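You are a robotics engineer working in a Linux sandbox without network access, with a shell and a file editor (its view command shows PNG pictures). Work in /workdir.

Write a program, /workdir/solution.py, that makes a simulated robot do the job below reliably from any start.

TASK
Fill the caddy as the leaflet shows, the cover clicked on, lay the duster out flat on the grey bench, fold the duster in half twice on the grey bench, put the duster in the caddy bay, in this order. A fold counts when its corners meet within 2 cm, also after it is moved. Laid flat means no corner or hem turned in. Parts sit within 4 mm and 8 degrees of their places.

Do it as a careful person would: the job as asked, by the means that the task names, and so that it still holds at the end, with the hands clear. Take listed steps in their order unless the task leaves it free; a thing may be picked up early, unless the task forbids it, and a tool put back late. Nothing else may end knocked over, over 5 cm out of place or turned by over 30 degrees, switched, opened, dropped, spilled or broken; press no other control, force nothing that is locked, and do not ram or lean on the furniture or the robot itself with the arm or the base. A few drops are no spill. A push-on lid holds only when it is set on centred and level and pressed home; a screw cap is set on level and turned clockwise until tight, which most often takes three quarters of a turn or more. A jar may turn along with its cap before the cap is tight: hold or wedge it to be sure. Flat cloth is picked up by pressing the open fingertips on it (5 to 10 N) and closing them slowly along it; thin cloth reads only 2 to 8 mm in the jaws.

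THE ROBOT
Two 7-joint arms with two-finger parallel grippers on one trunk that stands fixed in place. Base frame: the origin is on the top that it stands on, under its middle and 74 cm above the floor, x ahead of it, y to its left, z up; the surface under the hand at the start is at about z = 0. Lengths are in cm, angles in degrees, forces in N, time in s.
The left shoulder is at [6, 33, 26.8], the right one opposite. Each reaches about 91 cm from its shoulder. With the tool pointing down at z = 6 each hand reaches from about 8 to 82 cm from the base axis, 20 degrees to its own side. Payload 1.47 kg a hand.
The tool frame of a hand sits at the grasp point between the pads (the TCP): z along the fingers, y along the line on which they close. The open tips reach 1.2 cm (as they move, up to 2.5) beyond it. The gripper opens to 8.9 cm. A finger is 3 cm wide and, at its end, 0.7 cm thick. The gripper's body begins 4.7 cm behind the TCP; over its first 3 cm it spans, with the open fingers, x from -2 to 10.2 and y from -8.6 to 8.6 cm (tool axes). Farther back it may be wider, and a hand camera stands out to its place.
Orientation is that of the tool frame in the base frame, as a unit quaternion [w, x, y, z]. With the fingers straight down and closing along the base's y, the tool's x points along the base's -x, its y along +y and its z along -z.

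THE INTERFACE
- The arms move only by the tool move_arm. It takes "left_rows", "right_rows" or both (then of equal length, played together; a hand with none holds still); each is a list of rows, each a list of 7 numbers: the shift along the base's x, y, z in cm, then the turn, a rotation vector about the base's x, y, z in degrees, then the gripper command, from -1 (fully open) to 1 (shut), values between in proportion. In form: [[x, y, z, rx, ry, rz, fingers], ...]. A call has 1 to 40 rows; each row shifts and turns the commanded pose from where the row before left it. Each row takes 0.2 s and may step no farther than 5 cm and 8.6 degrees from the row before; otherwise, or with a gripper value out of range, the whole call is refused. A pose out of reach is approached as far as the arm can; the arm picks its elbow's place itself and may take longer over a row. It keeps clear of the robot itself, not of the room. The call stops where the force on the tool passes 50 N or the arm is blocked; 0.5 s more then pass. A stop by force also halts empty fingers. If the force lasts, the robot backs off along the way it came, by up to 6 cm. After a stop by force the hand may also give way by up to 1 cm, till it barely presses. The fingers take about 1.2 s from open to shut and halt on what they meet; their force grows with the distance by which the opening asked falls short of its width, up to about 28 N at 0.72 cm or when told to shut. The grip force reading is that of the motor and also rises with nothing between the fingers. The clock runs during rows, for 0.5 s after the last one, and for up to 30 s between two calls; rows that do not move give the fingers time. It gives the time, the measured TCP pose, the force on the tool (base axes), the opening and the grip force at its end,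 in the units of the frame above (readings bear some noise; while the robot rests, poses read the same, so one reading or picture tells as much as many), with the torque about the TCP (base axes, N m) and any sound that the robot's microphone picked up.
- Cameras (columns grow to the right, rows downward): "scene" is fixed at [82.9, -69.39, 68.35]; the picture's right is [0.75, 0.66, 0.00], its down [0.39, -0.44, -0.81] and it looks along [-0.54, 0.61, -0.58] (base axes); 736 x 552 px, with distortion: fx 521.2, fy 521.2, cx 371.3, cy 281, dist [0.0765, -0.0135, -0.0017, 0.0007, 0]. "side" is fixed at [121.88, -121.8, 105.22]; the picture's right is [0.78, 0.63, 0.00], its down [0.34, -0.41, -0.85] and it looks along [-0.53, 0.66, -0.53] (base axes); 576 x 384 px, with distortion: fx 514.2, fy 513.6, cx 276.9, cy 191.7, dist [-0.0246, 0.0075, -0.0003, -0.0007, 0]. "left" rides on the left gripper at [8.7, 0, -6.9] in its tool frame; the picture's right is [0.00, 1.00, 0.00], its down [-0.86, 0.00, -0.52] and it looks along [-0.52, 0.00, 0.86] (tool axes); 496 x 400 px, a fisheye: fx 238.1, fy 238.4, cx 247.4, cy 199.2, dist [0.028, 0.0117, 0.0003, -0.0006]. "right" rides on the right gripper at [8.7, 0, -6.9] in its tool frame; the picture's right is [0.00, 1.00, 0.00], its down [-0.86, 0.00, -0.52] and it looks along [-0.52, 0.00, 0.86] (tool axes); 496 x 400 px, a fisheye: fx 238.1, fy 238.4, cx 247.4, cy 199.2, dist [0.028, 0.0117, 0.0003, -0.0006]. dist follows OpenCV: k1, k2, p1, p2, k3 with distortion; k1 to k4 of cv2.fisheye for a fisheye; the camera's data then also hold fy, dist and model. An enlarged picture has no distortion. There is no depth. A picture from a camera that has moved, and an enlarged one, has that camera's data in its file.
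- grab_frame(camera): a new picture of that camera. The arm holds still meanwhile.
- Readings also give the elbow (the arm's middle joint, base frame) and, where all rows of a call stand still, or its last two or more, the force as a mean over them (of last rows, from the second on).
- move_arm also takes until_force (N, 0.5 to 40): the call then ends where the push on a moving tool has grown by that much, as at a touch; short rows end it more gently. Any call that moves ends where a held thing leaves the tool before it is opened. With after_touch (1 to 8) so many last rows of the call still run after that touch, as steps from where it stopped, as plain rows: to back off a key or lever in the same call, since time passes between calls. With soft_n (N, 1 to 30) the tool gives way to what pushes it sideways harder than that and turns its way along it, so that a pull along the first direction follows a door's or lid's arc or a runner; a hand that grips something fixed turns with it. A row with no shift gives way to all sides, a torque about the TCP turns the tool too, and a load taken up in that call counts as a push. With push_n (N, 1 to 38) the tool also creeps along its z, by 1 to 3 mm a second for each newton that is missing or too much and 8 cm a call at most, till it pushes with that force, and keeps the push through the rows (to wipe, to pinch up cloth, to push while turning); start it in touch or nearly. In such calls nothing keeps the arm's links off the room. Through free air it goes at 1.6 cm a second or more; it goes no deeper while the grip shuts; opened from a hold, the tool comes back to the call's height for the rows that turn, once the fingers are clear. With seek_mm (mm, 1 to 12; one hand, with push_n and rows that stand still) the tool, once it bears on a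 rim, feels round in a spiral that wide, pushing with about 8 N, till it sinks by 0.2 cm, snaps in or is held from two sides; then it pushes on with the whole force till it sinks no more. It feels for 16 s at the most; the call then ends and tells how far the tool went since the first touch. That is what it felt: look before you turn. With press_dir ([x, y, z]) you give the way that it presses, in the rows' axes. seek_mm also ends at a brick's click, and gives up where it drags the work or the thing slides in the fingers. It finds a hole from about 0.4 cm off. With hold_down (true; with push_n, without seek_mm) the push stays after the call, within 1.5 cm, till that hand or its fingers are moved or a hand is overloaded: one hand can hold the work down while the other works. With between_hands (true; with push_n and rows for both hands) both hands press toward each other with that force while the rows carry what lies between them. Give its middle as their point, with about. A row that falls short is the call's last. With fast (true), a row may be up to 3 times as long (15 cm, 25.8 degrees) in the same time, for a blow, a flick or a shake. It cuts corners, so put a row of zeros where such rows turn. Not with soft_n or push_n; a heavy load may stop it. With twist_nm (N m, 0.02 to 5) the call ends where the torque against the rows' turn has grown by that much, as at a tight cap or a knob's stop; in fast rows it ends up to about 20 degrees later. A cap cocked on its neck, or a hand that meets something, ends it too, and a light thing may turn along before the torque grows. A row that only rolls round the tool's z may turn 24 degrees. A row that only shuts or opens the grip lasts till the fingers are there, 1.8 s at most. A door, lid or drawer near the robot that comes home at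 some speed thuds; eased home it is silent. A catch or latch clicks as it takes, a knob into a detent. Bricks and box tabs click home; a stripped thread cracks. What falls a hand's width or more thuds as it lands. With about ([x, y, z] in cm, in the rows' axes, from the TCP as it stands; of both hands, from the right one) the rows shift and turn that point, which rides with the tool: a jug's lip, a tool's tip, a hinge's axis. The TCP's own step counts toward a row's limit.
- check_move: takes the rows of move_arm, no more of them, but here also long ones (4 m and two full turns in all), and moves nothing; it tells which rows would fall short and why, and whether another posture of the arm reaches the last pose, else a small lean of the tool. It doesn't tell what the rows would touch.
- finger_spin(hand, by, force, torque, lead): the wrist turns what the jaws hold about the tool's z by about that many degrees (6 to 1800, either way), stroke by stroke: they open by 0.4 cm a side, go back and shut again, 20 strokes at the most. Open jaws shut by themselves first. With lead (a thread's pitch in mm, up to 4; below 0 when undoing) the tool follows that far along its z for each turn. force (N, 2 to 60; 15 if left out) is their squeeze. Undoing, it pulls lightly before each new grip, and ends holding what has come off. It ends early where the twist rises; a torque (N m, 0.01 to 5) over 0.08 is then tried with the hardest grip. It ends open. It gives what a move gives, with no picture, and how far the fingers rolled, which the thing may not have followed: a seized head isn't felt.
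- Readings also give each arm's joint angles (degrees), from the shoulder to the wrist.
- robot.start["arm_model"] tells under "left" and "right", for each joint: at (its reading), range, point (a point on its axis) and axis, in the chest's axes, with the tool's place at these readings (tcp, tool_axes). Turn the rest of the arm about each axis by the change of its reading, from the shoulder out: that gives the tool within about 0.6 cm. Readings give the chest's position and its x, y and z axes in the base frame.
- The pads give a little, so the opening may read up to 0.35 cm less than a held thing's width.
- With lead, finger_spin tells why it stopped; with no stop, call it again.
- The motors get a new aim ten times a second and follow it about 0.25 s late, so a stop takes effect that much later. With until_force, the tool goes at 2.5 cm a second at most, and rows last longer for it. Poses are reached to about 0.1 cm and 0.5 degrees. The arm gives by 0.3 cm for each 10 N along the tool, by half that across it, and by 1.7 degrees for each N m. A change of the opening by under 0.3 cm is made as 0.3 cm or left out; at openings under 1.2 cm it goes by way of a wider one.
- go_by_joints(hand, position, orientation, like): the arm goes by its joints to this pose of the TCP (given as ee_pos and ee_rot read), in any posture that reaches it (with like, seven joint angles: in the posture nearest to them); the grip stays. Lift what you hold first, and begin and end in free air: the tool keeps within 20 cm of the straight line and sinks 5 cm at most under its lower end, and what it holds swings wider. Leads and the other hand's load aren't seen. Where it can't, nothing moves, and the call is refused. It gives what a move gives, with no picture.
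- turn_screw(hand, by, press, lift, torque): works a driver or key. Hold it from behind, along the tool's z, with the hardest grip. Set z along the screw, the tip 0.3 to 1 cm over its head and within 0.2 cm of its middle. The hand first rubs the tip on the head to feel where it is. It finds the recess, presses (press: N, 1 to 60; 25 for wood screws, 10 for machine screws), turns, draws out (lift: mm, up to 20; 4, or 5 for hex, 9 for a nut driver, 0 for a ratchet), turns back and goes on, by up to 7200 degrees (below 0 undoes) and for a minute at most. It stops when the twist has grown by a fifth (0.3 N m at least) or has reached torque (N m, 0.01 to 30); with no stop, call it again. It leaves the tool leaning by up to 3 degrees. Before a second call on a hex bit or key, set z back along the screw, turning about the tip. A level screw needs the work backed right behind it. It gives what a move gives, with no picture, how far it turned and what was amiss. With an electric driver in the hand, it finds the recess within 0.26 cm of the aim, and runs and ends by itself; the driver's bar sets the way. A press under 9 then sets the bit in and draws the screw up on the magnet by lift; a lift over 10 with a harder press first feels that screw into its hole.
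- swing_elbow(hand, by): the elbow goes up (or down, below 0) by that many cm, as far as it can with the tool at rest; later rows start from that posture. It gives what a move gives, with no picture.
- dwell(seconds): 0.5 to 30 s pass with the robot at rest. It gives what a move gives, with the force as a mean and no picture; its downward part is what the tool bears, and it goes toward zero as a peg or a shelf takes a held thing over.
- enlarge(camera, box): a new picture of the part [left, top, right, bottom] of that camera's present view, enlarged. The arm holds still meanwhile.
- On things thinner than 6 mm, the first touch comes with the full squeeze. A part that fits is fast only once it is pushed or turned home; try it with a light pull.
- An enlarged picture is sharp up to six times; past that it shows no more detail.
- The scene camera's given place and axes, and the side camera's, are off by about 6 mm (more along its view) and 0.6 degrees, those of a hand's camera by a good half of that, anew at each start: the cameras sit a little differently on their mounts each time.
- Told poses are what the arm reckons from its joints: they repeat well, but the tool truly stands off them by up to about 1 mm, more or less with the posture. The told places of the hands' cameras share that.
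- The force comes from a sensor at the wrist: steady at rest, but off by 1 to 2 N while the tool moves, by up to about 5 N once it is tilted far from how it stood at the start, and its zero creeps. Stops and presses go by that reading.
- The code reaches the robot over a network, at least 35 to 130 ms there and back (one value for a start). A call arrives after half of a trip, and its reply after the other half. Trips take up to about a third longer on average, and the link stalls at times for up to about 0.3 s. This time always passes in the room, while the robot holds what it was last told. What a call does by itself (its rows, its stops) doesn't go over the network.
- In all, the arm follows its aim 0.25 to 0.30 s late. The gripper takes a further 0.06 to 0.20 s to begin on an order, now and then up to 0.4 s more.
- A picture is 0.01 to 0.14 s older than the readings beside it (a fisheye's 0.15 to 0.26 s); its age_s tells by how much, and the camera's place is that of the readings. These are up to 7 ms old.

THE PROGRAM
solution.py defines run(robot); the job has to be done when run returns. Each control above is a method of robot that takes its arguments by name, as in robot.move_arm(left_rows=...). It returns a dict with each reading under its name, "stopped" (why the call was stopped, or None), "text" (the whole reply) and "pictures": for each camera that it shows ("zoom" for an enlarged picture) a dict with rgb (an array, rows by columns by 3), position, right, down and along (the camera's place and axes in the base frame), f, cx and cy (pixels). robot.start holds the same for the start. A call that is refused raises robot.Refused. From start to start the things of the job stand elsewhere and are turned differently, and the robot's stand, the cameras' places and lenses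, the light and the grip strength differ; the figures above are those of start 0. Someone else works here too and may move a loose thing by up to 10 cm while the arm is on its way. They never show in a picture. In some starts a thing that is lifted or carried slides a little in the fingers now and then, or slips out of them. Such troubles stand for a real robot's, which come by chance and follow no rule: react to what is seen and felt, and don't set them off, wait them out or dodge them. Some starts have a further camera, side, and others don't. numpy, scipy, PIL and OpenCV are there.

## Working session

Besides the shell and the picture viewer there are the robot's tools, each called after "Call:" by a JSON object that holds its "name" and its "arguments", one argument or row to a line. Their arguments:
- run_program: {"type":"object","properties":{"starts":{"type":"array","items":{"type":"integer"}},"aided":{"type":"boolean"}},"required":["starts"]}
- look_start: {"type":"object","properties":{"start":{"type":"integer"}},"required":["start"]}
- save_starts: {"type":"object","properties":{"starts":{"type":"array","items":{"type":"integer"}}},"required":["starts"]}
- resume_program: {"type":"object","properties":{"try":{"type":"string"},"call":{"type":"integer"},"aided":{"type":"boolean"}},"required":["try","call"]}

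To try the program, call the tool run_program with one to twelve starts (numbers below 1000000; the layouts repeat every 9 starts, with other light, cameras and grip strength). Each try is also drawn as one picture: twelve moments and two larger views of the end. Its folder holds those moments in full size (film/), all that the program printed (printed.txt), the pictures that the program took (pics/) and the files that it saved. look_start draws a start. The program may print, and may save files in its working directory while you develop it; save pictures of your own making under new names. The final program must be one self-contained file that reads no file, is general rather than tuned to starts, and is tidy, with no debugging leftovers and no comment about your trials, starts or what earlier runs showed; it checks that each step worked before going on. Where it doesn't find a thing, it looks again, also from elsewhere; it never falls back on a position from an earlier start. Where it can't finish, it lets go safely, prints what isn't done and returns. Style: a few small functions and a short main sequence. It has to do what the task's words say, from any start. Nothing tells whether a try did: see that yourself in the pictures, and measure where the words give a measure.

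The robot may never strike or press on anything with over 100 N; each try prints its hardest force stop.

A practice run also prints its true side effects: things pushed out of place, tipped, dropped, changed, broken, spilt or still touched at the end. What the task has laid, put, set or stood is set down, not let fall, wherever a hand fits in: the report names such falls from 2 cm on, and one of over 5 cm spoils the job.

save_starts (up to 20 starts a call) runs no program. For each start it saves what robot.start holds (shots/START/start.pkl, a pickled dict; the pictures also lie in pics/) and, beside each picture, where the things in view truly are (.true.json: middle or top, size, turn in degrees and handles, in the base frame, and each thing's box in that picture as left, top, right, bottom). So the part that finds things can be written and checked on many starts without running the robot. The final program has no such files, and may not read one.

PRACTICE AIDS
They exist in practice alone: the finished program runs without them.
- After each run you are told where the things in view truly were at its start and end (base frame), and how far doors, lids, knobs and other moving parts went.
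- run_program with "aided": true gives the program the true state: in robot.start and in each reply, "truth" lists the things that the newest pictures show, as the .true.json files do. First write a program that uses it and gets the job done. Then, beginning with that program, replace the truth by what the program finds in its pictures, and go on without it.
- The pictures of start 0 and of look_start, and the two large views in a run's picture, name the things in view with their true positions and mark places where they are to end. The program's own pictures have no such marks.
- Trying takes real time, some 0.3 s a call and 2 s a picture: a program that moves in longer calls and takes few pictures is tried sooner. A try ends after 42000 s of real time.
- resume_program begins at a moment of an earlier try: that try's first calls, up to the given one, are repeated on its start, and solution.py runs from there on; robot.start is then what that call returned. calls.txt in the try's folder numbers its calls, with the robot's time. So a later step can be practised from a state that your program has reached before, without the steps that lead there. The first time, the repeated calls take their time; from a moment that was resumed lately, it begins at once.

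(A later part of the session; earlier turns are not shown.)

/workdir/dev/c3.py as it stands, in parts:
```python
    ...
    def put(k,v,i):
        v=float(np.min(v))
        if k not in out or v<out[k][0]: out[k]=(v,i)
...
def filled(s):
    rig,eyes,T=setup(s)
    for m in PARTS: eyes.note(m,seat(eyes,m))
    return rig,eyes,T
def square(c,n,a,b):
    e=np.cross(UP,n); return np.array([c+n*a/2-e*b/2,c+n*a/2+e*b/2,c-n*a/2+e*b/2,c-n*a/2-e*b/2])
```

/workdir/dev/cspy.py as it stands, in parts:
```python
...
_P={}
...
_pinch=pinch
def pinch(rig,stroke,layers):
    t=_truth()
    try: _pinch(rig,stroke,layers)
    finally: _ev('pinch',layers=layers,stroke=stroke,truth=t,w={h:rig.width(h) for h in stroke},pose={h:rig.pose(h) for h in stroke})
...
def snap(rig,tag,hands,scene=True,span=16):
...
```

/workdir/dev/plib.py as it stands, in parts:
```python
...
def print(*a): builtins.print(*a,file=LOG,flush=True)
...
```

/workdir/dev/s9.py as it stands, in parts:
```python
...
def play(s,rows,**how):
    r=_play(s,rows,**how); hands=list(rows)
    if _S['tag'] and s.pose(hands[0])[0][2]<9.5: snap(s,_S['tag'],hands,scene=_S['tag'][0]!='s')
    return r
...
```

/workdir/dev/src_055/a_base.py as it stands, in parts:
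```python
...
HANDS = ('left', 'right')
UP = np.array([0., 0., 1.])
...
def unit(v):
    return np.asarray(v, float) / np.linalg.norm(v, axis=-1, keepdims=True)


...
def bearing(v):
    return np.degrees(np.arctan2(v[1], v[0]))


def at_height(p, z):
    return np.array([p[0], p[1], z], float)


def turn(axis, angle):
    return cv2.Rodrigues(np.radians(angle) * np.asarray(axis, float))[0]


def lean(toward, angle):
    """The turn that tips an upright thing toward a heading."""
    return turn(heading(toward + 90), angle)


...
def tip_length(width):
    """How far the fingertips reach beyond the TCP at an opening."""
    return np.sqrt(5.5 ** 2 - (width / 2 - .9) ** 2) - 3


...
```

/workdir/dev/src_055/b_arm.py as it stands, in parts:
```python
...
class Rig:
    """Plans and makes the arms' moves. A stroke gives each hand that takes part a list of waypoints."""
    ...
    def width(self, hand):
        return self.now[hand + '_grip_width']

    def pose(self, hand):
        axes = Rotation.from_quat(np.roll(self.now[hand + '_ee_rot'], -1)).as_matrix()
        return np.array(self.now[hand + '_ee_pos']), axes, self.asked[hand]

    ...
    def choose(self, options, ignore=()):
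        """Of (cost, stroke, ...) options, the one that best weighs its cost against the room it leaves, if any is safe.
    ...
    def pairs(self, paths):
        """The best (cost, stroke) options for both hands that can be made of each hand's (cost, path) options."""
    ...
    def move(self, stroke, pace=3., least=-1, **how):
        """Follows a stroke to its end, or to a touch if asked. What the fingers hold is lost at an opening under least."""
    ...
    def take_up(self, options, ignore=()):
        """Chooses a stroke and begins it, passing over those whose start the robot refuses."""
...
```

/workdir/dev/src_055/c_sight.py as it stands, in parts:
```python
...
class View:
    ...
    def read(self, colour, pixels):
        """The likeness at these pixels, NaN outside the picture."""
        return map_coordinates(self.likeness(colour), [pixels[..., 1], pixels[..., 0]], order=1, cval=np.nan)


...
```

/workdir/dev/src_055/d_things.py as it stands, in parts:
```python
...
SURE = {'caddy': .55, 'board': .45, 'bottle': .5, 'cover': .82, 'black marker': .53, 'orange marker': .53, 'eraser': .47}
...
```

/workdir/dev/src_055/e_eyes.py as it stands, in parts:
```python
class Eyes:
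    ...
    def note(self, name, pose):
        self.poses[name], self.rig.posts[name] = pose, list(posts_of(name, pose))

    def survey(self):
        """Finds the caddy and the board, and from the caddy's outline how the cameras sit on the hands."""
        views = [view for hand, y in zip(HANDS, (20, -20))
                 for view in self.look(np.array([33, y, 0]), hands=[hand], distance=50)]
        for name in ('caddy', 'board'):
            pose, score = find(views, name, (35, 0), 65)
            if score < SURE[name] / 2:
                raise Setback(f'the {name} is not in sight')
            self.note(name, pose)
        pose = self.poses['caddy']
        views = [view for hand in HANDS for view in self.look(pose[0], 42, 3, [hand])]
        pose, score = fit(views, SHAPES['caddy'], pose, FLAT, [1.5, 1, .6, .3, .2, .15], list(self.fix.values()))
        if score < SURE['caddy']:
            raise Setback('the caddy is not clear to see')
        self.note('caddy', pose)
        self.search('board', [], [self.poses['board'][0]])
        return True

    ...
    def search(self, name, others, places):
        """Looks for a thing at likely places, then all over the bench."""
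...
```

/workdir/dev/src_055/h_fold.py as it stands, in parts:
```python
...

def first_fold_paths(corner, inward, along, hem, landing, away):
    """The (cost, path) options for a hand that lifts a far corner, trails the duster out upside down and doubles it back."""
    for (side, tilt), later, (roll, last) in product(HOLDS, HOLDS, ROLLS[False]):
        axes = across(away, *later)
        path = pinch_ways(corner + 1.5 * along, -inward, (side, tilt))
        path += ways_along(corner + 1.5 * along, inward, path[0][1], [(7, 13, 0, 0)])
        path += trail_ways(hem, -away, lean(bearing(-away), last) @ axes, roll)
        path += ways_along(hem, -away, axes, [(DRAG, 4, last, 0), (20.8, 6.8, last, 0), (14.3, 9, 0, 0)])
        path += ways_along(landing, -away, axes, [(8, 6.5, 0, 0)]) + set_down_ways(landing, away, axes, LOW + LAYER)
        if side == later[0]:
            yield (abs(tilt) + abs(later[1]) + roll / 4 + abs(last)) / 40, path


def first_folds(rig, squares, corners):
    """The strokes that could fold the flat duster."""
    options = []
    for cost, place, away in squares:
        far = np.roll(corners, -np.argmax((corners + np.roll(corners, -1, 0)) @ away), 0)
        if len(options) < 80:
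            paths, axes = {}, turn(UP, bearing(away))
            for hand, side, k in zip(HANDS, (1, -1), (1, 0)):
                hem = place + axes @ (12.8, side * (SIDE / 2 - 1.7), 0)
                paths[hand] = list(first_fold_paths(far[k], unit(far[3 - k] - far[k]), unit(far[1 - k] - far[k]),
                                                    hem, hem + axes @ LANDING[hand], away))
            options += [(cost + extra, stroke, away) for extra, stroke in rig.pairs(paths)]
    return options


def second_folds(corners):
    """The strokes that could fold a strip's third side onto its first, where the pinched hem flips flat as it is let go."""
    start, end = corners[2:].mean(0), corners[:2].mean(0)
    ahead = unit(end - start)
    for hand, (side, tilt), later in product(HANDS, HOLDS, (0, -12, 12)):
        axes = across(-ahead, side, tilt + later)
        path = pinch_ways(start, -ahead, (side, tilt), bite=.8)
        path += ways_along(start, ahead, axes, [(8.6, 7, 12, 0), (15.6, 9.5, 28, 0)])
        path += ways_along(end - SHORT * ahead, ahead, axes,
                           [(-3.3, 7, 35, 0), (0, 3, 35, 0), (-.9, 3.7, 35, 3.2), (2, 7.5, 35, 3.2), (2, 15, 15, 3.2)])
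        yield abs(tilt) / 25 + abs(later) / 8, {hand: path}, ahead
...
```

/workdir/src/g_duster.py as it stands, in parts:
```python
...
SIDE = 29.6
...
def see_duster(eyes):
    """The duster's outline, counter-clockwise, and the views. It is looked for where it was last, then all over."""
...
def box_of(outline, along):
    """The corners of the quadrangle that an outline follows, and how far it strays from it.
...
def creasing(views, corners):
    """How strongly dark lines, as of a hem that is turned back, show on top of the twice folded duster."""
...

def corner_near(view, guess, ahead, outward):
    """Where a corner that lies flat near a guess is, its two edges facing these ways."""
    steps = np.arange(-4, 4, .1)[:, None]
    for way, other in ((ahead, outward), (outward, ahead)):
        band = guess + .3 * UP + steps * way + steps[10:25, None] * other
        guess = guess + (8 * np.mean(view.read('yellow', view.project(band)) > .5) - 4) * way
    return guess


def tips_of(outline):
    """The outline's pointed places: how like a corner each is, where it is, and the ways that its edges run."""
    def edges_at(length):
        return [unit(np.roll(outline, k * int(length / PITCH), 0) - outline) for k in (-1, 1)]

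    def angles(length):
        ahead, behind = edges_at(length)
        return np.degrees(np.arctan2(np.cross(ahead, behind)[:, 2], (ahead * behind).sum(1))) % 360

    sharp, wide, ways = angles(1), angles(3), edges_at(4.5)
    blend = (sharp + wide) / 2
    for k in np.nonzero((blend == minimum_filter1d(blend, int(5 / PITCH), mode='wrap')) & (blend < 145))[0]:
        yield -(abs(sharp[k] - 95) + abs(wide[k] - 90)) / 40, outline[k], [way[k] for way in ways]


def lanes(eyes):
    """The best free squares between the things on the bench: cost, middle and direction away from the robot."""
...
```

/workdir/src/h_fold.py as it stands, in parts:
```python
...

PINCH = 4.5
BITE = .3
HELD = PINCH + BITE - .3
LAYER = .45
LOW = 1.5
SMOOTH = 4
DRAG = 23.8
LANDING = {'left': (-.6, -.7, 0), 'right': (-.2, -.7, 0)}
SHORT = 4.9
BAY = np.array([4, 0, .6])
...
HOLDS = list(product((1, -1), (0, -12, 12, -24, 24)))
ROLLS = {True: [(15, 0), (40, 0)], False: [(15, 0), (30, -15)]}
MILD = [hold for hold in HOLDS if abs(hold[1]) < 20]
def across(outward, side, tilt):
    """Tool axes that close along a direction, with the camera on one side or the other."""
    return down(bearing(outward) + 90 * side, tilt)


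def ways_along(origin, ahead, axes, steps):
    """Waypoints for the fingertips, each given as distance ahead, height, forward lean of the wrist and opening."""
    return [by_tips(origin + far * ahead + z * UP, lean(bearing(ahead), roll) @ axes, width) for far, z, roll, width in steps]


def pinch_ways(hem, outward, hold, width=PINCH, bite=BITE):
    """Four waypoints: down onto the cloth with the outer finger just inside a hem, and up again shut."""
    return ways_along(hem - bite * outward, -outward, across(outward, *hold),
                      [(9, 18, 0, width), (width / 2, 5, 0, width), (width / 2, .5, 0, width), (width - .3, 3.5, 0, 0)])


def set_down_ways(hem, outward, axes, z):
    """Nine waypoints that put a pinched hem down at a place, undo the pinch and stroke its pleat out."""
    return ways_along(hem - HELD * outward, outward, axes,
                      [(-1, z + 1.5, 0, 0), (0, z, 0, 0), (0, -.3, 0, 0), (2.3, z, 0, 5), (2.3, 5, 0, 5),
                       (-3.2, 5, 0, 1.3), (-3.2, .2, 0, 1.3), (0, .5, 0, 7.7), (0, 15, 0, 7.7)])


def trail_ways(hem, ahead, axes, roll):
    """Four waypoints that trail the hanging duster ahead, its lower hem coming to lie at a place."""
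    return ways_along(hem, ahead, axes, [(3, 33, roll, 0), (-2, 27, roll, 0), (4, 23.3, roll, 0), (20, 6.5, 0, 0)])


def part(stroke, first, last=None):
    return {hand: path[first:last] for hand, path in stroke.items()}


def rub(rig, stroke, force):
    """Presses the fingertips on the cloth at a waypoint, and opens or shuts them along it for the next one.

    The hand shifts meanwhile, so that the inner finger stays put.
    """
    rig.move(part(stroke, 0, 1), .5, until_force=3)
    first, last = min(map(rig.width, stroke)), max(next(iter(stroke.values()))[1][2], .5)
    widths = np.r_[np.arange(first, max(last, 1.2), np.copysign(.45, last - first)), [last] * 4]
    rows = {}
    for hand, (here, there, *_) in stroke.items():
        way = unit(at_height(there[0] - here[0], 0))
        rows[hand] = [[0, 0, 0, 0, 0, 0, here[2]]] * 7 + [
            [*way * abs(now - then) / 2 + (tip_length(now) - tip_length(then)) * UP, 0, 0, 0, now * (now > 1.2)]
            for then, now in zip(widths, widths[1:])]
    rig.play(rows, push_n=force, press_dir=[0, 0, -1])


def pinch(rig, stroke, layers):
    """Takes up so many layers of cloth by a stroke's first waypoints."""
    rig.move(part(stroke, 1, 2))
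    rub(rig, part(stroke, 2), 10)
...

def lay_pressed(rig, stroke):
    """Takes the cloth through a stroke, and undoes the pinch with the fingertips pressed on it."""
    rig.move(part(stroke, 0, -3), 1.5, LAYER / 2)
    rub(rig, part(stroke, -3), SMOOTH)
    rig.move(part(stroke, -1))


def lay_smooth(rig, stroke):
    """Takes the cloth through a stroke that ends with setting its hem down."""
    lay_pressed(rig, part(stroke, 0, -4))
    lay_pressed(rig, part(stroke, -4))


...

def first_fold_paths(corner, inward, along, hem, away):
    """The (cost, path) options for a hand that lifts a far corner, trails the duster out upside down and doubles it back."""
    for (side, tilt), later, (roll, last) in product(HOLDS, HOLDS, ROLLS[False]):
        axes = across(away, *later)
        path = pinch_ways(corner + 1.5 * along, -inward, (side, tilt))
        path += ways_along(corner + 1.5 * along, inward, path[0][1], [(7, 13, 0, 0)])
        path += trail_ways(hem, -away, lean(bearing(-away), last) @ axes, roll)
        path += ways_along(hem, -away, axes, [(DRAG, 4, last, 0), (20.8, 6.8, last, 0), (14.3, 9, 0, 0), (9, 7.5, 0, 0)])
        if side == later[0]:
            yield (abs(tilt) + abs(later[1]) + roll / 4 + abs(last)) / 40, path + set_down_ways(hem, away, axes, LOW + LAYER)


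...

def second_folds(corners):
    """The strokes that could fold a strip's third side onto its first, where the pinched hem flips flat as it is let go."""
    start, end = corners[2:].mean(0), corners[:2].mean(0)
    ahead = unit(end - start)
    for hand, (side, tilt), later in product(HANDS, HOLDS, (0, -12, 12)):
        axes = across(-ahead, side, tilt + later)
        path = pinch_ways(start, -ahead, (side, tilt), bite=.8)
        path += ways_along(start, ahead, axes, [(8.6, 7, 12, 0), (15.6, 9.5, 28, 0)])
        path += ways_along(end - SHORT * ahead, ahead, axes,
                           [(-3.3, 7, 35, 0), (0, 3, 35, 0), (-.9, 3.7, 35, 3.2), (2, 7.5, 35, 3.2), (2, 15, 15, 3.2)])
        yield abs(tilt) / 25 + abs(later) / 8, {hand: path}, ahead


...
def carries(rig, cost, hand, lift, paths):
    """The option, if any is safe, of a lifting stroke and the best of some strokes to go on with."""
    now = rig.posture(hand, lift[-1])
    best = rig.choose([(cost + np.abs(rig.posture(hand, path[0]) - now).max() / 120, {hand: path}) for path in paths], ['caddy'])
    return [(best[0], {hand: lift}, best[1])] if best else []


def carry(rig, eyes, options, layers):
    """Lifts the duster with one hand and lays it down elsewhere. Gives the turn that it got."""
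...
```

```bash
cd /workdir && for s in 105 106 107 108 109 110 111 112 113 114 115 116; do grep CORNER runs/056_start$s/log.txt | python3 -c "
import sys,re,numpy as np
o='$s'
for l in sys.stdin:
    m=re.search(r'CORNER \[(.*?)\] \[(.*?)\] (\S+)',l); g,r=[np.array(x.split(),float) for x in m.groups()[:2]]; o+='  %5.1f %5.1f %s'%(*(r-g),m[3])
print(o)"; done; python3 dev/ev7.py '056_*' | grep ' f' | sort; python3 dev/ev4.py '055_*'
```

```text
105   -0.5   1.6 c0:1.9   -1.6  -0.9 c3:2.8
106    0.5   0.4 c3:0.2    0.6  -0.1 c2:0.4
107    0.8  -0.0 c0:0.4    0.4  -0.9 c3:0.5
108    0.7   0.3 c2:0.5    0.3  -0.3 c1:0.4
109   -0.2   0.7 c3:0.7    0.6   0.0 c2:0.4
110    0.4  -0.3 c3:0.4    0.3  -0.2 c2:0.2
111    0.5   0.1 c1:0.4    0.2  -0.5 c0:0.4
112    0.1   0.2 c3:0.4    0.1  -0.3 c2:0.6
113    0.8   0.5 c3:0.5    0.7  -0.4 c2:0.6
114    0.5   0.2 c3:0.3    0.7  -0.4 c2:0.4
115   -0.6   1.3 c2:0.6    0.4   0.8 c1:0.4
116    0.4   0.2 c0:0.5   -2.3   0.4 c3:3.0
105 fV2 L c1 air  0.7 -1.1 | touch z1.3  1.2 | open  2.2 | lift  2.4 | end  4.4 || bottom  3.5  3.5  5.5
105 fV2 R c2 air  0.1  0.1 | touch z1.2  0.1 | open  4.3 | lift  4.4 | end  6.1 || bottom  0.8  4.6  5.2
106 fV2 L c0 air  0.8 -1.1 | touch z1.0  1.3 | open  4.2 | lift  4.2 | end  4.9 || bottom  4.7  5.0  5.1
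106 fV2 R c1 air  0.5 -1.5 | touch z0.9  1.3 | open  2.5 | lift  2.5 | end  5.3 || bottom  5.6  5.8  6.9
107 fV0 L c1 air  0.1  0.2 | touch z1.1  0.2 | open  1.1 | lift  2.4 | end  6.5 || bottom  4.6  4.2  7.9
107 fV0 R c2 air  0.9 -1.2 | touch z1.0  1.2 | open  4.0 | lift  4.0 | end  4.4 || bottom  5.2  5.4  5.4
108 fV2 L c3 air  0.8 -1.5 | touch z1.4  1.5 | open  2.1 | lift  2.1 | end  2.8 || bottom  5.5  6.1  6.8
108 fV2 R c0 air  0.1 -0.2 | touch z1.1  0.1 | open  0.7 | lift  0.8 | end  2.5 || bottom  4.2  4.4  6.0
109 fV0 L c0 air  1.0 -1.0 | touch z1.0  1.2 | open  3.9 | lift  4.0 | end  5.4 || bottom  4.5  4.6  5.4
109 fV0 R c1 air  0.7 -1.6 | touch z0.9  1.4 | open  1.9 | lift  2.0 | end  3.3 || bottom  5.2  5.2  5.8
110 fV2 L c0 air  0.1  0.7 | touch z0.9  0.2 | open  3.9 | lift  4.7 | end  5.5 || bottom  4.0  4.0  4.5
110 fV2 R c1 air  0.8 -1.5 | touch z0.8  1.4 | open  2.1 | lift  4.0 | end  5.0 || bottom  4.9  5.4  5.6
111 fV2 L c2 air  0.8 -1.9 | touch z1.3  1.6 | open  4.0 | lift  4.9 | end  5.7 || bottom  4.6  5.0  5.7
111 fV2 R c3 air  0.8 -1.4 | touch z1.2  1.3 | open  2.3 | lift  4.5 | end  5.0 || bottom  5.1  5.4  5.6
112 fV0 L c0 air  1.0 -1.0 | touch z1.1  1.3 | open  2.2 | lift  3.2 | end  6.1 || bottom  5.0  5.2  6.5
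112 fV0 R c1 air  0.9 -1.0 | touch z1.1  1.4 | open  4.2 | lift  4.2 | end  4.8 || bottom  4.9  5.1  5.5
113 fV2 L c0 air  1.2 -1.2 | touch z1.9  1.2 | open  2.2 | lift  2.4 | end  4.4 || bottom  4.9  5.6  6.9
113 fV2 R c1 air  0.3 -1.7 | touch z1.3  1.2 | open  1.8 | lift  1.8 | end  4.5 || bottom  4.9  5.0  5.1
114 fV2 L c0 air  0.9 -1.4 | touch z1.6  1.3 | open  3.9 | lift  4.0 | end  4.9 || bottom  4.6  4.9  5.0
114 fV2 R c1 air  1.0 -1.3 | touch z1.4  1.4 | open  3.7 | lift  3.8 | end  4.8 || bottom  5.4  5.7  5.9
115 fV0 L c3 air  0.7 -1.2 | touch z1.1  1.3 | open  4.3 | lift  4.4 | end  5.2 || bottom  5.0  5.2  5.8
115 fV0 R c0 air  1.0 -1.3 | touch z1.1  1.2 | open  3.7 | lift  3.8 | end  4.6 || bottom  4.6  4.8  5.1
116 fV2 L c1 air -0.1 -0.2 | touch z0.9  0.0 | open  0.3 | lift  2.4 | end  3.6 || bottom  4.0  4.1  4.5
116 fV2 R c2 air  0.2  0.0 | touch z1.0  0.2 | open  2.1 | lift  2.4 | end  4.7 || bottom  1.3  1.9  4.1
055_start100 F1 L 1.1 1.9 R -0.7 1.1 top 2.8
   F2 -0.6, 1.1,0.9| -0.0, 0.6,1.3| -0.6, 0.5,2.1| max 1.2 0.84 tilt 0
   CA -0.8, 0.9,1.5| -0.1, 0.3,2.0| -0.7, 0.1,2.7| max 1.2 2.16 open 0.26 top 4.7
   CA -0.8, 0.8,1.5| -0.3, 0.2,2.2| -0.6,-0.0,2.8| max 1.1 2.08 open 0.25 top 4.6
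055_start101 F1 L -0.1 1.5 R -0.5 0.4 top 2.9
   F2 -0.6, 0.5,1.0| -0.1, 0.0,1.5| -0.1,-0.1,2.3| max 0.8 1.18 tilt 0
   CA  0.2, 0.2,1.5|  1.3,-0.1,1.7|  3.2,-0.7,3.6| max 3.3 2.43 open 0.22 top 6.3
055_start102 F1 L -0.1 1.5 R -1.0 0.3 top 2.8
   F2 -0.9, 0.2,0.9| -0.0,-0.1,1.6| -1.0,-7.8,4.6| max 8.0 0.99 tilt 0
055_start102 F1 L -0.5 0.8 R -0.6 0.6 top 1.8
055_start103 F1 L 0.5 1.8 R -1.0 1.3 top 2.5
   F2 -0.9, 1.4,0.7| -0.5, 2.2,1.0| -0.6, 1.4,2.0| max 2.2 1.03 tilt 0
   CA -1.0, 1.3,1.3|  0.1, 1.7,1.5|  0.1, 0.9,2.4| max 1.7 1.99 open 0.27 top 4.4
   CA -1.0, 1.3,1.3|  0.7, 1.5,1.5|  0.9, 0.6,2.5| max 2.0 2.04 open 0.27 top 4.1
055_start104 F1 L 0.2 1.8 R 1.2 0.1 top 2.5
   F2  1.2, 0.1,0.8|  0.7, 0.4,1.4|  1.5,-0.9,2.0| max 1.7 0.84 tilt 0
   CA  0.6, 0.6,1.5|  0.7, 0.4,2.1|  1.1,-1.0,2.8| max 1.6 2.04 open 0.26 top 4.7
   CA  0.6, 0.4,1.5|  0.9, 0.2,2.0|  1.9,-1.3,2.9| max 2.3 2.0 open 0.26 top 4.3
055_start93 F1 L -3.3 0.4 R -2.6 -0.3 top 3.0
   F2 -2.7,-0.4,0.8| -3.4,-0.5,3.0| -0.2,-1.3,3.5| max 3.4 0.92 tilt -12
   CA -1.9,-0.5,1.3| -2.8,-0.3,3.3| -0.0,-1.6,2.6| max 3.1 2.27 open 0.24 top 4.5
   CA -1.1,-0.8,1.3| -1.2,-0.8,3.7|  1.2,-2.2,2.2| max 2.8 2.16 open 0.22 top 5.3
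055_start94 F1 L 0.9 1.2 R 0.7 0.4 top 2.4
   F2  0.6, 0.4,0.9|  0.6, 0.3,1.4| -0.1, 0.1,2.3| max 0.8 0.96 tilt 0
   CA  0.7, 0.6,1.5|  1.1, 0.1,2.2|  0.6,-0.1,2.8| max 1.1 2.05 open 0.25 top 4.7
   CA  1.4, 0.5,1.4|  1.9, 0.1,2.2|  1.6,-0.2,2.8| max 1.9 2.21 open 0.25 top 4.0
055_start95 F1 L -0.3 2.7 R -2.8 1.1 top 2.3
   F2 -2.7, 1.0,0.9| -1.4, 0.1,1.0| -0.3, 0.2,1.6| max 2.9 0.76 tilt 0
   CA -2.4, 0.0,1.4| -1.5,-1.3,1.4| -0.7,-0.8,1.6| max 2.4 2.12 open 0.27 top 4.2
   CA -2.5, 0.1,1.7| -1.5,-1.2,1.5| -0.7,-0.9,1.7| max 2.5 2.08 open 0.25 top 5.3
055_start96 F1 L -0.0 1.5 R -0.5 0.5 top 2.7
   F2 -0.5, 0.4,1.3| -0.4,-0.5,1.8| -0.1,-0.6,2.4| max 1.1 1.01 tilt 0
   CA -0.6, 0.4,1.7| -0.2,-0.9,2.2|  0.7,-1.1,3.0| max 2.0 2.04 open 0.25 top 4.3
   CA  0.4,-0.1,1.3|  0.8,-1.3,1.3|  3.7,-2.1,1.4| max 4.2 2.16 open 0.21 top 5.9
055_start97 F1 L 1.4 1.9 R 0.6 0.4 top 2.5
   F2  0.5, 0.5,0.8|  0.6, 0.4,1.4| -0.3, 0.2,2.2| max 0.9 0.84 tilt 0
   CA  0.0, 0.8,1.6| -0.1, 0.5,2.4| -0.9, 0.1,2.8| max 1.1 1.96 open 0.25 top 4.6
   CA  0.3, 0.8,1.4|  0.4, 0.5,2.4| -0.2, 0.0,3.0| max 0.9 1.99 open 0.26 top 4.7
055_start99 F1 L -0.8 1.4 R -0.6 0.3 top 2.7
   F2 -0.6, 0.3,1.0| -1.1, 0.6,1.5| -0.1, 0.1,2.1| max 1.3 0.83 tilt 0
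   CA  4.3, 0.9,1.0|  3.9, 0.9,2.2|  4.5, 0.4,2.1| max 4.5 2.08 open 0.22 top 5.8/workdir/dev/ev7.py:16: RuntimeWarning: invalid value encountered in divide
  u=S[3][0].mean(0)-S[2][0].mean(0); u[2]=0; u/=np.linalg.norm(u)
```

```bash
cd /workdir && for d in runs/049_* runs/050_* runs/055_* runs/056_*; do python3 - "$d" <<'E'
import sys,re
d=sys.argv[1]; o=[]; last=''
for l in open(d+'/log.txt'):
    if 'SEE' in l:
        m=re.search(r'open (\S+)',l); last=m[1] if m else ''
    if 'PRINT' in l and 'no safe' not in l: o.append(re.sub(r'.*Setback \((placing the |folding and stowing the )?','',l.strip())[:38]+' '+last)
    elif 'left the tool' in l: o.append('LT'+last)
if o: print(d[5:],o)
E
done
```

```text
049_start64 ['LT', 'bottle): the part slipped out ']
049_start66 ['LT0.73', 'duster): stopped in row 4 (left hand): 0.73']
049_start68 ['LT', 'eraser): the part slipped out ', 'LT', 'eraser): the part slipped out ', 'eraser): the caddy has moved ']
049_start70 ['cover): the cover is not in the finger ']
049_start71 ['cover): the cover has moved ', 'cover): the cover has moved ', 'cover): the cover has moved ', 'cover): the cover has moved ', 'cover): the cover has moved ', 'cover): the cover has moved ', '[546 #257] PRINT Not done: placing the ']
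049_start72 ['eraser): the eraser is not in the fing ', 'LT', 'eraser): the part slipped out ']
049_start73 ['duster): the pinch missed the cloth 0.27']
049_start74 ['duster): the pinch missed the cloth 0.51']
049_start76 ['LT', 'orange marker): the part slipped out ', 'orange marker): the fingers met someth ', 'orange marker): the fingers met someth ', 'orange marker): the fingers met someth ', 'orange marker): the fingers met someth ', 'orange marker): the fingers met someth ', '[514 #255] PRINT Not done: placing the ']
050_start81 ['LT', 'orange marker): it slipped out of the  ', 'duster): the pinch missed the cloth 0.28']
050_start85 ['cover): the cover has moved ']
050_start87 ['cover): the cover has moved ']
050_start91 ['[1503 #719] PRINT Not done: folding an 0.24']
055_start101 ['cover): the cover has moved ', 'cover): the cover has moved ', '[1574 #516] PRINT Not done: folding an 0.22']
055_start102 ['[2242 #874] PRINT Not done: folding an 0.52']
055_start93 ['duster): the pinch missed the cloth 0.63', 'LT0.60', 'duster): it slipped out of the fingers 0.60', '[1579 #586] PRINT Not done: folding an 0.22']
055_start94 ['eraser): the eraser has moved ']
055_start95 ['cover): the cover has moved ']
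055_start96 ['LT', 'bottle): it slipped out of the fingers ', '[1487 #526] PRINT Not done: folding an 0.21']
055_start98 ['LT', 'bottle): it slipped out of the fingers ', 'cover): the cover has moved ', 'LT', 'cover): it slipped out of the fingers ', 'cover): the cover is not in the finger ', 'cover): the cover is not to be found ', 'cover): the cover is not to be found ', 'cover): the cover is not in the finger ', 'cover): the cover is not in the finger ', '[1647 #747] PRINT Not done: placing th ']
055_start99 ['LT', 'eraser): it slipped out of the fingers ', '[1480 #541] PRINT Not done: folding an 0.22']
056_start107 ['duster): the pinch missed the cloth 0.23']
056_start110 ['finding the caddy and the board): the  ', 'finding the caddy and the board): the  ']
056_start111 ['duster): it slipped out of the fingers 0.74', '[1776 #759] PRINT Not done: folding an 0.21']
056_start112 ['LT0.26', 'duster): it slipped out of the fingers 0.26']
056_start114 ['cover): the cover has moved ', 'LT0.95', 'duster): the pinch missed the cloth 0.88']
```

```bash
cd /workdir && cp -r src dev/src_056 && python3 - <<'E'
import re
p='src/h_fold.py'; s=open(p).read()
s=s.replace('''PINCH = 4.5
BITE = .3
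HELD = PINCH + BITE - .3
''','''PINCH = 4.2
BITE = 1.3
HELD = 4.3
''').replace("SMOOTH = 4\n","")
s=s.replace("LANDING = {'left': (-.6, -.7, 0), 'right': (-.2, -.7, 0)}","LANDING = {'left': (0, -.5, 0), 'right': (.6, -1, 0)}")
a=s.index('def rub('); b=s.index('def pinch(')
s=s[:a]+'''def rub(rig, stroke, force):
    """Presses the fingertips on the cloth at a waypoint, and opens or shuts them along it for the next one.

    Shut fingers first part a little and settle. Then the hand shifts so that the inner finger stays put.
    """
    rig.move(part(stroke, 0, 1), .5, until_force=3)
    first, last = min(map(rig.width, stroke)), max(next(iter(stroke.values()))[1][2], .5)
    if not all(map(rig.asked.get, stroke)):
        first = max(first + .6, 1.3)
    widths = np.r_[np.arange(first, max(last, 1.2), np.copysign(.45, last - first)), [last] * 4]
    rows = {}
    for hand, (here, there, *_) in stroke.items():
        way = unit(at_height(there[0] - here[0], 0))
        rows[hand] = [[0, 0, 0, 0, 0, 0, first]] * 10 + [
            [*way * abs(now - then) / 2 + (tip_length(now) - tip_length(then)) * UP, 0, 0, 0, now * (now > 1.2)]
            for then, now in zip(widths, widths[1:])]
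    rig.play(rows, push_n=force, press_dir=[0, 0, -1])


'''+s[b:]
s=s.replace('''def lay_pressed(rig, stroke):''','''def lay_pressed(rig, stroke, force=7):''').replace("rub(rig, part(stroke, -3), SMOOTH)","rub(rig, part(stroke, -3), force)")
s=s.replace("    lay_pressed(rig, part(stroke, -4))\n","    lay_pressed(rig, part(stroke, -4), 4)\n")
a=s.index('def first_fold_paths('); b=s.index('def second_folds(')
s=s[:a]+'''def first_fold_paths(corner, inward, along, hem, landing, away):
    """The (cost, path) options for a hand that lifts a far corner, trails the duster out upside down and doubles it back."""
    for (side, tilt), later, (roll, last) in product(HOLDS, HOLDS, ROLLS[False]):
        axes = across(away, *later)
        path = pinch_ways(corner + 1.5 * along, -inward, (side, tilt))
        path += ways_along(corner + 1.5 * along, inward, path[0][1], [(7, 13, 0, 0)])
        path += trail_ways(hem, -away, lean(bearing(-away), last) @ axes, roll)
        path += ways_along(hem, -away, axes, [(DRAG, 4, last, 0), (20.8, 6.8, last, 0), (14.3, 9, 0, 0)])
        path += ways_along(landing, -away, axes, [(8, 6.5, 0, 0)]) + set_down_ways(landing, away, axes, LOW + LAYER)[:5]
        if side == later[0]:
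            yield (abs(tilt) + abs(later[1]) + roll / 4 + abs(last)) / 40, path


def first_folds(rig, squares, corners):
    """The strokes that could fold the flat duster."""
    options = []
    for cost, place, away in squares:
        far = np.roll(corners, -np.argmax((corners + np.roll(corners, -1, 0)) @ away), 0)
        if len(options) < 120:
            paths, axes = {}, turn(UP, bearing(away))
            cost += 3 * (rig.choose(second_folds(place + [(0, -16, 0), (15, -16, 0), (15, 16, 0), (0, 16, 0)] @ axes.T)) is None)
            for hand, side, k in zip(HANDS, (1, -1), (1, 0)):
                hem = place + axes @ (12.8, side * (SIDE / 2 - 1.7), 0)
                paths[hand] = list(first_fold_paths(far[k], unit(far[3 - k] - far[k]), unit(far[1 - k] - far[k]),
                                                    hem, hem + axes @ LANDING[hand], away))
            options += [(cost + extra, stroke, away) for extra, stroke in rig.pairs(paths)]
    return options


def fold_once(rig, eyes, corners):
    """Folds the flat duster. Gives the way that the hems come to face."""
    _, stroke, away = rig.take_up(first_folds(rig, lanes(eyes), corners))
    pinch(rig, stroke, 1)
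    lay_pressed(rig, part(stroke, 3))
    return away


'''+s[b:]
s=s.replace("path = pinch_ways(start, -ahead, (side, tilt), bite=.8)","path = pinch_ways(start, -ahead, (side, tilt), 4.5, .8)")
open(p,'w').write(s)
p='src/g_duster.py'; s=open(p).read()
a=s.index('def corner_near('); b=s.index('def tips_of(')
open(p,'w').write(s[:a]+s[b:])
p='dev/cspy.py'; s=open(p).read()
s=re.sub(r"_wrap\(globals\(\),'corner_near'.*\n","",s); open(p,'w').write(s)
E
cat dev/h9.py dev/dry9.py dev/mock.py dev/c3.py; cat build.sh; grep -n "find\|PRINT" runs/056_start110/log.txt | head -12
```

```text
import os; os.makedirs('/tmp/w',exist_ok=True); os.chdir('/tmp/w')
exec(open('/workdir/dev/mock.py').read())
for f in ('spy','cspy','s9'): exec(open('/workdir/dev/%s.py'%f).read())
print=builtins.print
import os; os.makedirs('/tmp/w',exist_ok=True); os.chdir('/tmp/w')
exec(open('/workdir/dev/mock.py').read())
for f in ('spy','cspy','s9'): exec(open('/workdir/dev/%s.py'%f).read())
print=builtins.print
_RIG.clear(); rig,eyes,T=filled(0); eyes.trailed=np.zeros(3)
st=rig.robot.start
class M(Mock):
    def grab_frame(s,camera): return dict(s.now,pictures=st['pictures'],text='')
    def enlarge(s,camera,box): print('box',camera,box) if min(box)<0 else 0; return dict(s.now,pictures={'zoom':st['pictures'][camera]},text='')
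rig.robot=_Robot(M(st)); poses=eyes.poses; eyes=Eyes(rig); eyes.poses=poses
L=lanes(eyes); c,p,a=L[0]
print(fold_once(rig,eyes,square(p,a,29.6,29.6)))
rig.robot._r.hold=.9; print(fold_again(rig,square(p+7*a,a,15,30)))
rig.robot._r.hold=2
C=square(p+7*a-7.4*np.cross(UP,a),a,14.8,14.8)
for k in range(3): carry(rig,eyes,shelvings(rig,eyes,C),4)
open_out(rig,eyes,evenly(C),C[0],True)
C=square(p,a,29.6,29.6); open_out(rig,eyes,evenly(C),C[0],False)
print(len(_SN),[s[0] for s in _SN if s[2]=='scene'])
# kinematic stand-in for the robot: checks row limits, never touches anything
exec(open('/workdir/dev/c3.py').read())
import copy
class Mock:
    class Refused(Exception): pass
    def __init__(s,start,hold=.45,show=False): s.start=start; s.now={k:copy.copy(v) for k,v in start.items() if k!='pictures'}; s.hold=hold; s.show=show
    def move_arm(s,**k):
        for h in HANDS:
            R=np.array(k.get(h+'_rows',[]))
            if not len(R): continue
            assert len(R)<=40 and np.isfinite(R).all() and np.linalg.norm(R[:,:3],axis=1).max()<=5 and np.linalg.norm(R[:,3:6],axis=1).max()<=8.6
            A=Rotation.from_quat(np.roll(s.now[h+'_ee_rot'],-1))
            for r in R: A=Rotation.from_rotvec(r[3:6],degrees=True)*A
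            s.now[h+'_ee_pos']=list(s.now[h+'_ee_pos']+R[:,:3].sum(0)); s.now[h+'_ee_rot']=list(np.roll(A.as_quat(),1))
            s.now[h+'_grip_width']=max((1-R[-1,6])/2*OPEN,s.hold)
            if s.show and 'push_n' in k and h=='left': print('   ',k['push_n'],R[:,:3].sum(0),((1-R[:,6])/2*OPEN).round(1))
        return dict(s.now,stopped=None,text='')
    def go_by_joints(s,hand,position,orientation,like):
        s.now.update({hand+'_ee_pos':position,hand+'_ee_rot':orientation,hand+'_joint angles':like}); return dict(s.now,stopped=None,text='')
__name__='x'
exec(open('/workdir/dev/pl.py').read())
def why(rig,stroke,ignore=()):
    # per-constraint least margin and the waypoint where it binds
    out={}
    def put(k,v,i):
        v=float(np.min(v))
        if k not in out or v<out[k][0]: out[k]=(v,i)
    q={h:rig.posture(h,p[0]) for h,p in stroke.items()}
    balls={h:rig.arms[h].balls(rig.posture(h,rig.rest[h]),OPEN) for h in HANDS if h not in stroke}
    for k in range(len(next(iter(stroke.values())))):
        legs={h:tuple((w[0][None],w[1][None],w[2]) for w in (p[max(k-1,0)],p[k])) for h,p in stroke.items()}
        count=max(steps_needed(*l,5,20) for l in legs.values())
        for share in np.arange(1,count+1)/count:
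            for h,leg in legs.items():
                a=rig.arms[h]; p,A,w=between(*leg,share); q[h],miss=a.reach(q[h],p,A); balls[h]=c,r=a.balls(q[h],w); Q=q[h]
                tcp,_,pts,_=a.forward(Q); o,e=(tcp-a.shoulder)[:,:2],(pts[:,3]-a.shoulder)[:,:2]
                sl=np.minimum(Q-a.range[:,0],a.range[:,1]-Q)[0]
                put(h[0]+'j%d'%(sl.argmin()+1),(sl.min()-5)/4,k); put(h[0]+'str',(Q[:,3]-38)/8,k); put(h[0]+'wr',(abs(Q[:,5])-8)/4,k)
                put(h[0]+'beh',(13.5-np.max([e@heading(np.copysign(y,a.shoulder[1]))[:2] for y in (130,155,180)]))/2,k); put(h[0]+'elz',(pts[:,3,2]-30)/2,k)
                put(h[0]+'miss',np.where(miss>.3,-miss,9),k); put(h[0]+'own',gap((c[:,:15],r[:15]),(c[:,-6:],r[-6:])),k)
                for n,g in {**rig.posts,'mast':MAST}.items():
                    if n not in ignore and g: put(h[0]+n[:4],post_gap(balls[h],g)-.3,k)
                put(h[0]+'low',2*((c[...,2]-r)[:,4:-3].min(1)-1),k)
            put('arms',gap(balls['left'],balls['right']),k)
    return ' '.join('%s %.1f@%d'%(k,*v) for k,v in sorted(out.items(),key=lambda x:x[1])[:3])
def best(rig,opts,ignore=()):
    opts=list(opts); R=np.zeros(len(opts))
    if not opts: return None,'NONE'
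    for kind in {str(list(o[1])) for o in opts}:
        I=[i for i,o in enumerate(opts) if str(list(o[1]))==kind]; R[I]=rig.margins([opts[i][1] for i in I],ignore)
    k=np.argmax(np.where(R>0,np.minimum(R,AMPLE)-[o[0] for o in opts]+50,R)); o=opts[k]
    return o,'%s c%.1f r%.1f'%(''.join(h[0] for h in o[1]),o[0],R[k])+(' (%s)'%why(rig,o[1],ignore) if -2.5<R[k]<1 else '')
def filled(s):
    rig,eyes,T=setup(s)
    for m in PARTS: eyes.note(m,seat(eyes,m))
    return rig,eyes,T
def square(c,n,a,b):
    e=np.cross(UP,n); return np.array([c+n*a/2-e*b/2,c+n*a/2+e*b/2,c-n*a/2+e*b/2,c-n*a/2-e*b/2])
#!/bin/sh
cat src/*.py "$@" > solution.py
1:[26 #16] find caddy [58.31 26.41  0.  ] yaw 45 up 1.00 0.61
2:[26 #16] find board [ 13.06 -16.15  -0.  ] yaw 52 up 1.00 0.22
3:[26 #16] PRINT Setback (finding the caddy and the board): the board is not in sight
4:[52 #30] find caddy [58.64 26.28  0.  ] yaw 45 up 1.00 0.57
5:[52 #30] find board [ 13.15 -15.85  -0.  ] yaw 52 up 1.00 0.21
6:[52 #30] PRINT Setback (finding the caddy and the board): the board is not in sight
7:[80 #44] find caddy [58.38 26.71 -0.  ] yaw 45 up 1.00 0.62
8:[80 #44] find board [ 13.37 -15.78   0.  ] yaw 51 up 1.00 0.23
10:[132 #70] find board [ 13.84 -16.2   -0.  ] yaw 52 up 1.00 0.66
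12:[141 #75] find bottle [  6.68 -17.04   0.78] yaw -172 up 1.00 0.70
13:[141 #75] find cover [ 14.   -24.03   0.82] yaw -13 up 1.00 0.95
14:[141 #75] find black marker [14.31 -7.59  1.01] yaw 158 up 1.00 0.78
```

```bash
cd /workdir && python3 - <<'E'
p='src/h_fold.py'; s=open(p).read()
s=s.replace('''    first, last = min(map(rig.width, stroke)), max(next(iter(stroke.values()))[1][2], .5)
    if not all(map(rig.asked.get, stroke)):
        first = max(first + .6, 1.3)
''','''    first = max(rig.asked[hand] or max(rig.width(hand) + .8, 1.3) for hand in stroke)
    last = max(next(iter(stroke.values()))[1][2], .5)
''').replace("rows[hand] = [[0, 0, 0, 0, 0, 0, first]] * 10 + [","rows[hand] = [[0, 0, 0, 0, 0, 0, width] for width in [here[2]] * 4 + [first] * 7] + [")
open(p,'w').write(s)
p='src/e_eyes.py'; s=open(p).read()
s=s.replace("score < SURE[name] / 2:","score < SURE[name] / 4:"); open(p,'w').write(s)
E
cat > dev/s10.py <<'E'

# ---- study: two-stage release, carry variants
_S=dict(tag=None,carries=0,next=None); _P['names']=('VAR',); VAR=''
def _hash(): return int(abs(_RIG[0].robot.start['pictures']['scene']['position'][0])*100)
_play=Rig.play
def play(s,rows,**how):
    r=_play(s,rows,**how); hands=list(rows)
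    if _S['tag'] and s.pose(hands[0])[0][2]<8.5: snap(s,_S['tag'],hands,scene=_S['tag'][0]!='s')
    return r
Rig.play=play
_open=open_out
def open_out(*a): _S['next']='sp'; _open(*a)
_once=fold_once
def fold_once(*a): _S['next']='f1'; return _once(*a)
CARRY={'B1':(1.3,-1,3.4,[(-12.5,11),(-7,7),(-3,4.8),(.6,2.8),(0,2)]),
       'B2':(1.3,5,-3.4,[(-18.5,11),(-13,7),(-9,4.8),(.4,2.8),(0,2)]),
       'B3':(2.9,-2.4,3.4,[(-11,10),(-6,6.3),(-2.6,4.6),(1,3.6),(0,2)])}
def shelvings(rig, eyes, corners):
    global VAR
    VAR=list(CARRY)[(_hash()//3+_S['carries'])%3]; bite,at,way,comb=CARRY[VAR]; note('CARRY',VAR); _S['next']='c%d%s'%(_S['carries'],VAR)
    along = unit(corners[2]-corners[3])
    hem, outward = corners[3] + 4.2 * along, -np.cross(along, UP)
    p, axes = eyes.poses['caddy']; steps=[(comb[0][0],29,0,0)]+[(*c,0,0) for c in comb]+[(0, .8, 0, 0), (way, 1.5, 0, 8.7), (way, 15, 0, 8.7)]
    frames = [axes @ turn(UP, quarter) for quarter in (90, 180, 270)]
    for hand, hold in product(HANDS, MILD):
        lift = pinch_ways(hem, outward, hold, 8.5, bite)
        lift += ways_along(hem, -outward, lift[0][1], [(13, 11, 0, 0), (13, 29, 0, 0)])
        yield from carries(rig, abs(hold[1]) / 12, hand, lift, [
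            ways_along(p + axes @ BAY + frame @ (at, 3.1, 0), frame[:, 0], across(frame[:, 0], *hold), steps) for frame in frames])
_pressed=lay_pressed
def lay_pressed(rig,stroke,*a):
    _S['tag']=None if a else _S['next']; _S['carries']+=str(_S['next'])[0]=='c'
    try: _pressed(rig,stroke,*a)
    finally: _S['tag']=None
_hauls=hauls
def hauls(*a): _S['next']=None; return _hauls(*a)
_tend=tend_duster
def tend_duster(rig,eyes,folds):
    _S['n']=_S.get('n',0)+1
    if _S['n']>11: return True
    if not _S['carries']: return _tend(rig,eyes,folds)
    outline,views=see_duster(eyes); corners,stray=box_of(outline,folds[0]); creasing(views,corners)
    if _S['carries']>2 or rig.whim>1: return True
    folds[0]=carry(rig,eyes,shelvings(rig,eyes,corners),4)@folds[0]
E
sed -i "s/'s9'/'s10'/" dev/h9.py dev/dry9.py; ./build.sh; time python3 dev/dry9.py; cat > /tmp/t.py <<'E'
exec(open('/workdir/dev/h9.py').read())
for s in (0,2,3,8):
    _RIG.clear(); rig,eyes,T=filled(s); eyes.trailed=np.zeros(3)
    L=lanes(eyes)
    for c,p,a in L[:2]:
        C=square(p+5.5*a-7.4*np.cross(UP,a),a,14.8,14.8); o=[]
        for k in range(3):
            _S['carries']=k; r=rig.choose(list(shelvings(rig,eyes,C)),['caddy']); o.append((VAR,r and (round(r[0],1),list(r[1]))))
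        print(s,round(bearing(a)),o)
E
python3 /tmp/t.py
```

```text
[ 1. -0.  0.]
[-0. -1.  0.]
61 ['f1', 'f1', 'f1', 'f1', 'f1', 'f1', 'f1', 'c0B1', 'c0B1', 'c0B1', 'c0B1', 'c0B1', 'c1B2', 'c1B2', 'c1B2', 'c1B2', 'c1B2', 'c2B3', 'c2B3', 'c2B3', 'c2B3', 'c2B3']
0 0 [('B1', (np.float64(0.4), ['left'])), ('B2', (np.float64(0.4), ['left'])), ('B3', (np.float64(0.4), ['left']))]
0 7 [('B1', (np.float64(0.5), ['left'])), ('B2', (np.float64(0.5), ['left'])), ('B3', (np.float64(0.5), ['left']))]
2 -60 [('B1', (np.float64(1.0), ['left'])), ('B2', (np.float64(1.0), ['left'])), ('B3', (np.float64(1.0), ['left']))]
2 30 [('B1', (np.float64(0.5), ['left'])), ('B2', (np.float64(0.5), ['left'])), ('B3', (np.float64(0.5), ['left']))]
3 -45 [('B1', (np.float64(1.0), ['left'])), ('B2', (np.float64(1.0), ['left'])), ('B3', (np.float64(1.0), ['left']))]
3 45 [('B1', (np.float64(0.4), ['left'])), ('B2', (np.float64(0.4), ['left'])), ('B3', (np.float64(0.4), ['left']))]
8 -8 [('B3', (np.float64(0.7), ['left'])), ('B1', (np.float64(0.7), ['left'])), ('B2', (np.float64(0.5), ['left']))]
8 0 [('B3', (np.float64(0.7), ['left'])), ('B1', (np.float64(0.7), ['left'])), ('B2', (np.float64(0.5), ['left']))]
real	0m21.481s
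user	0m20.948s
sys	0m0.696s
```

```bash
cd /workdir && ./build.sh dev/spy.py dev/cspy.py dev/s10.py
```

```text
(no output)
```

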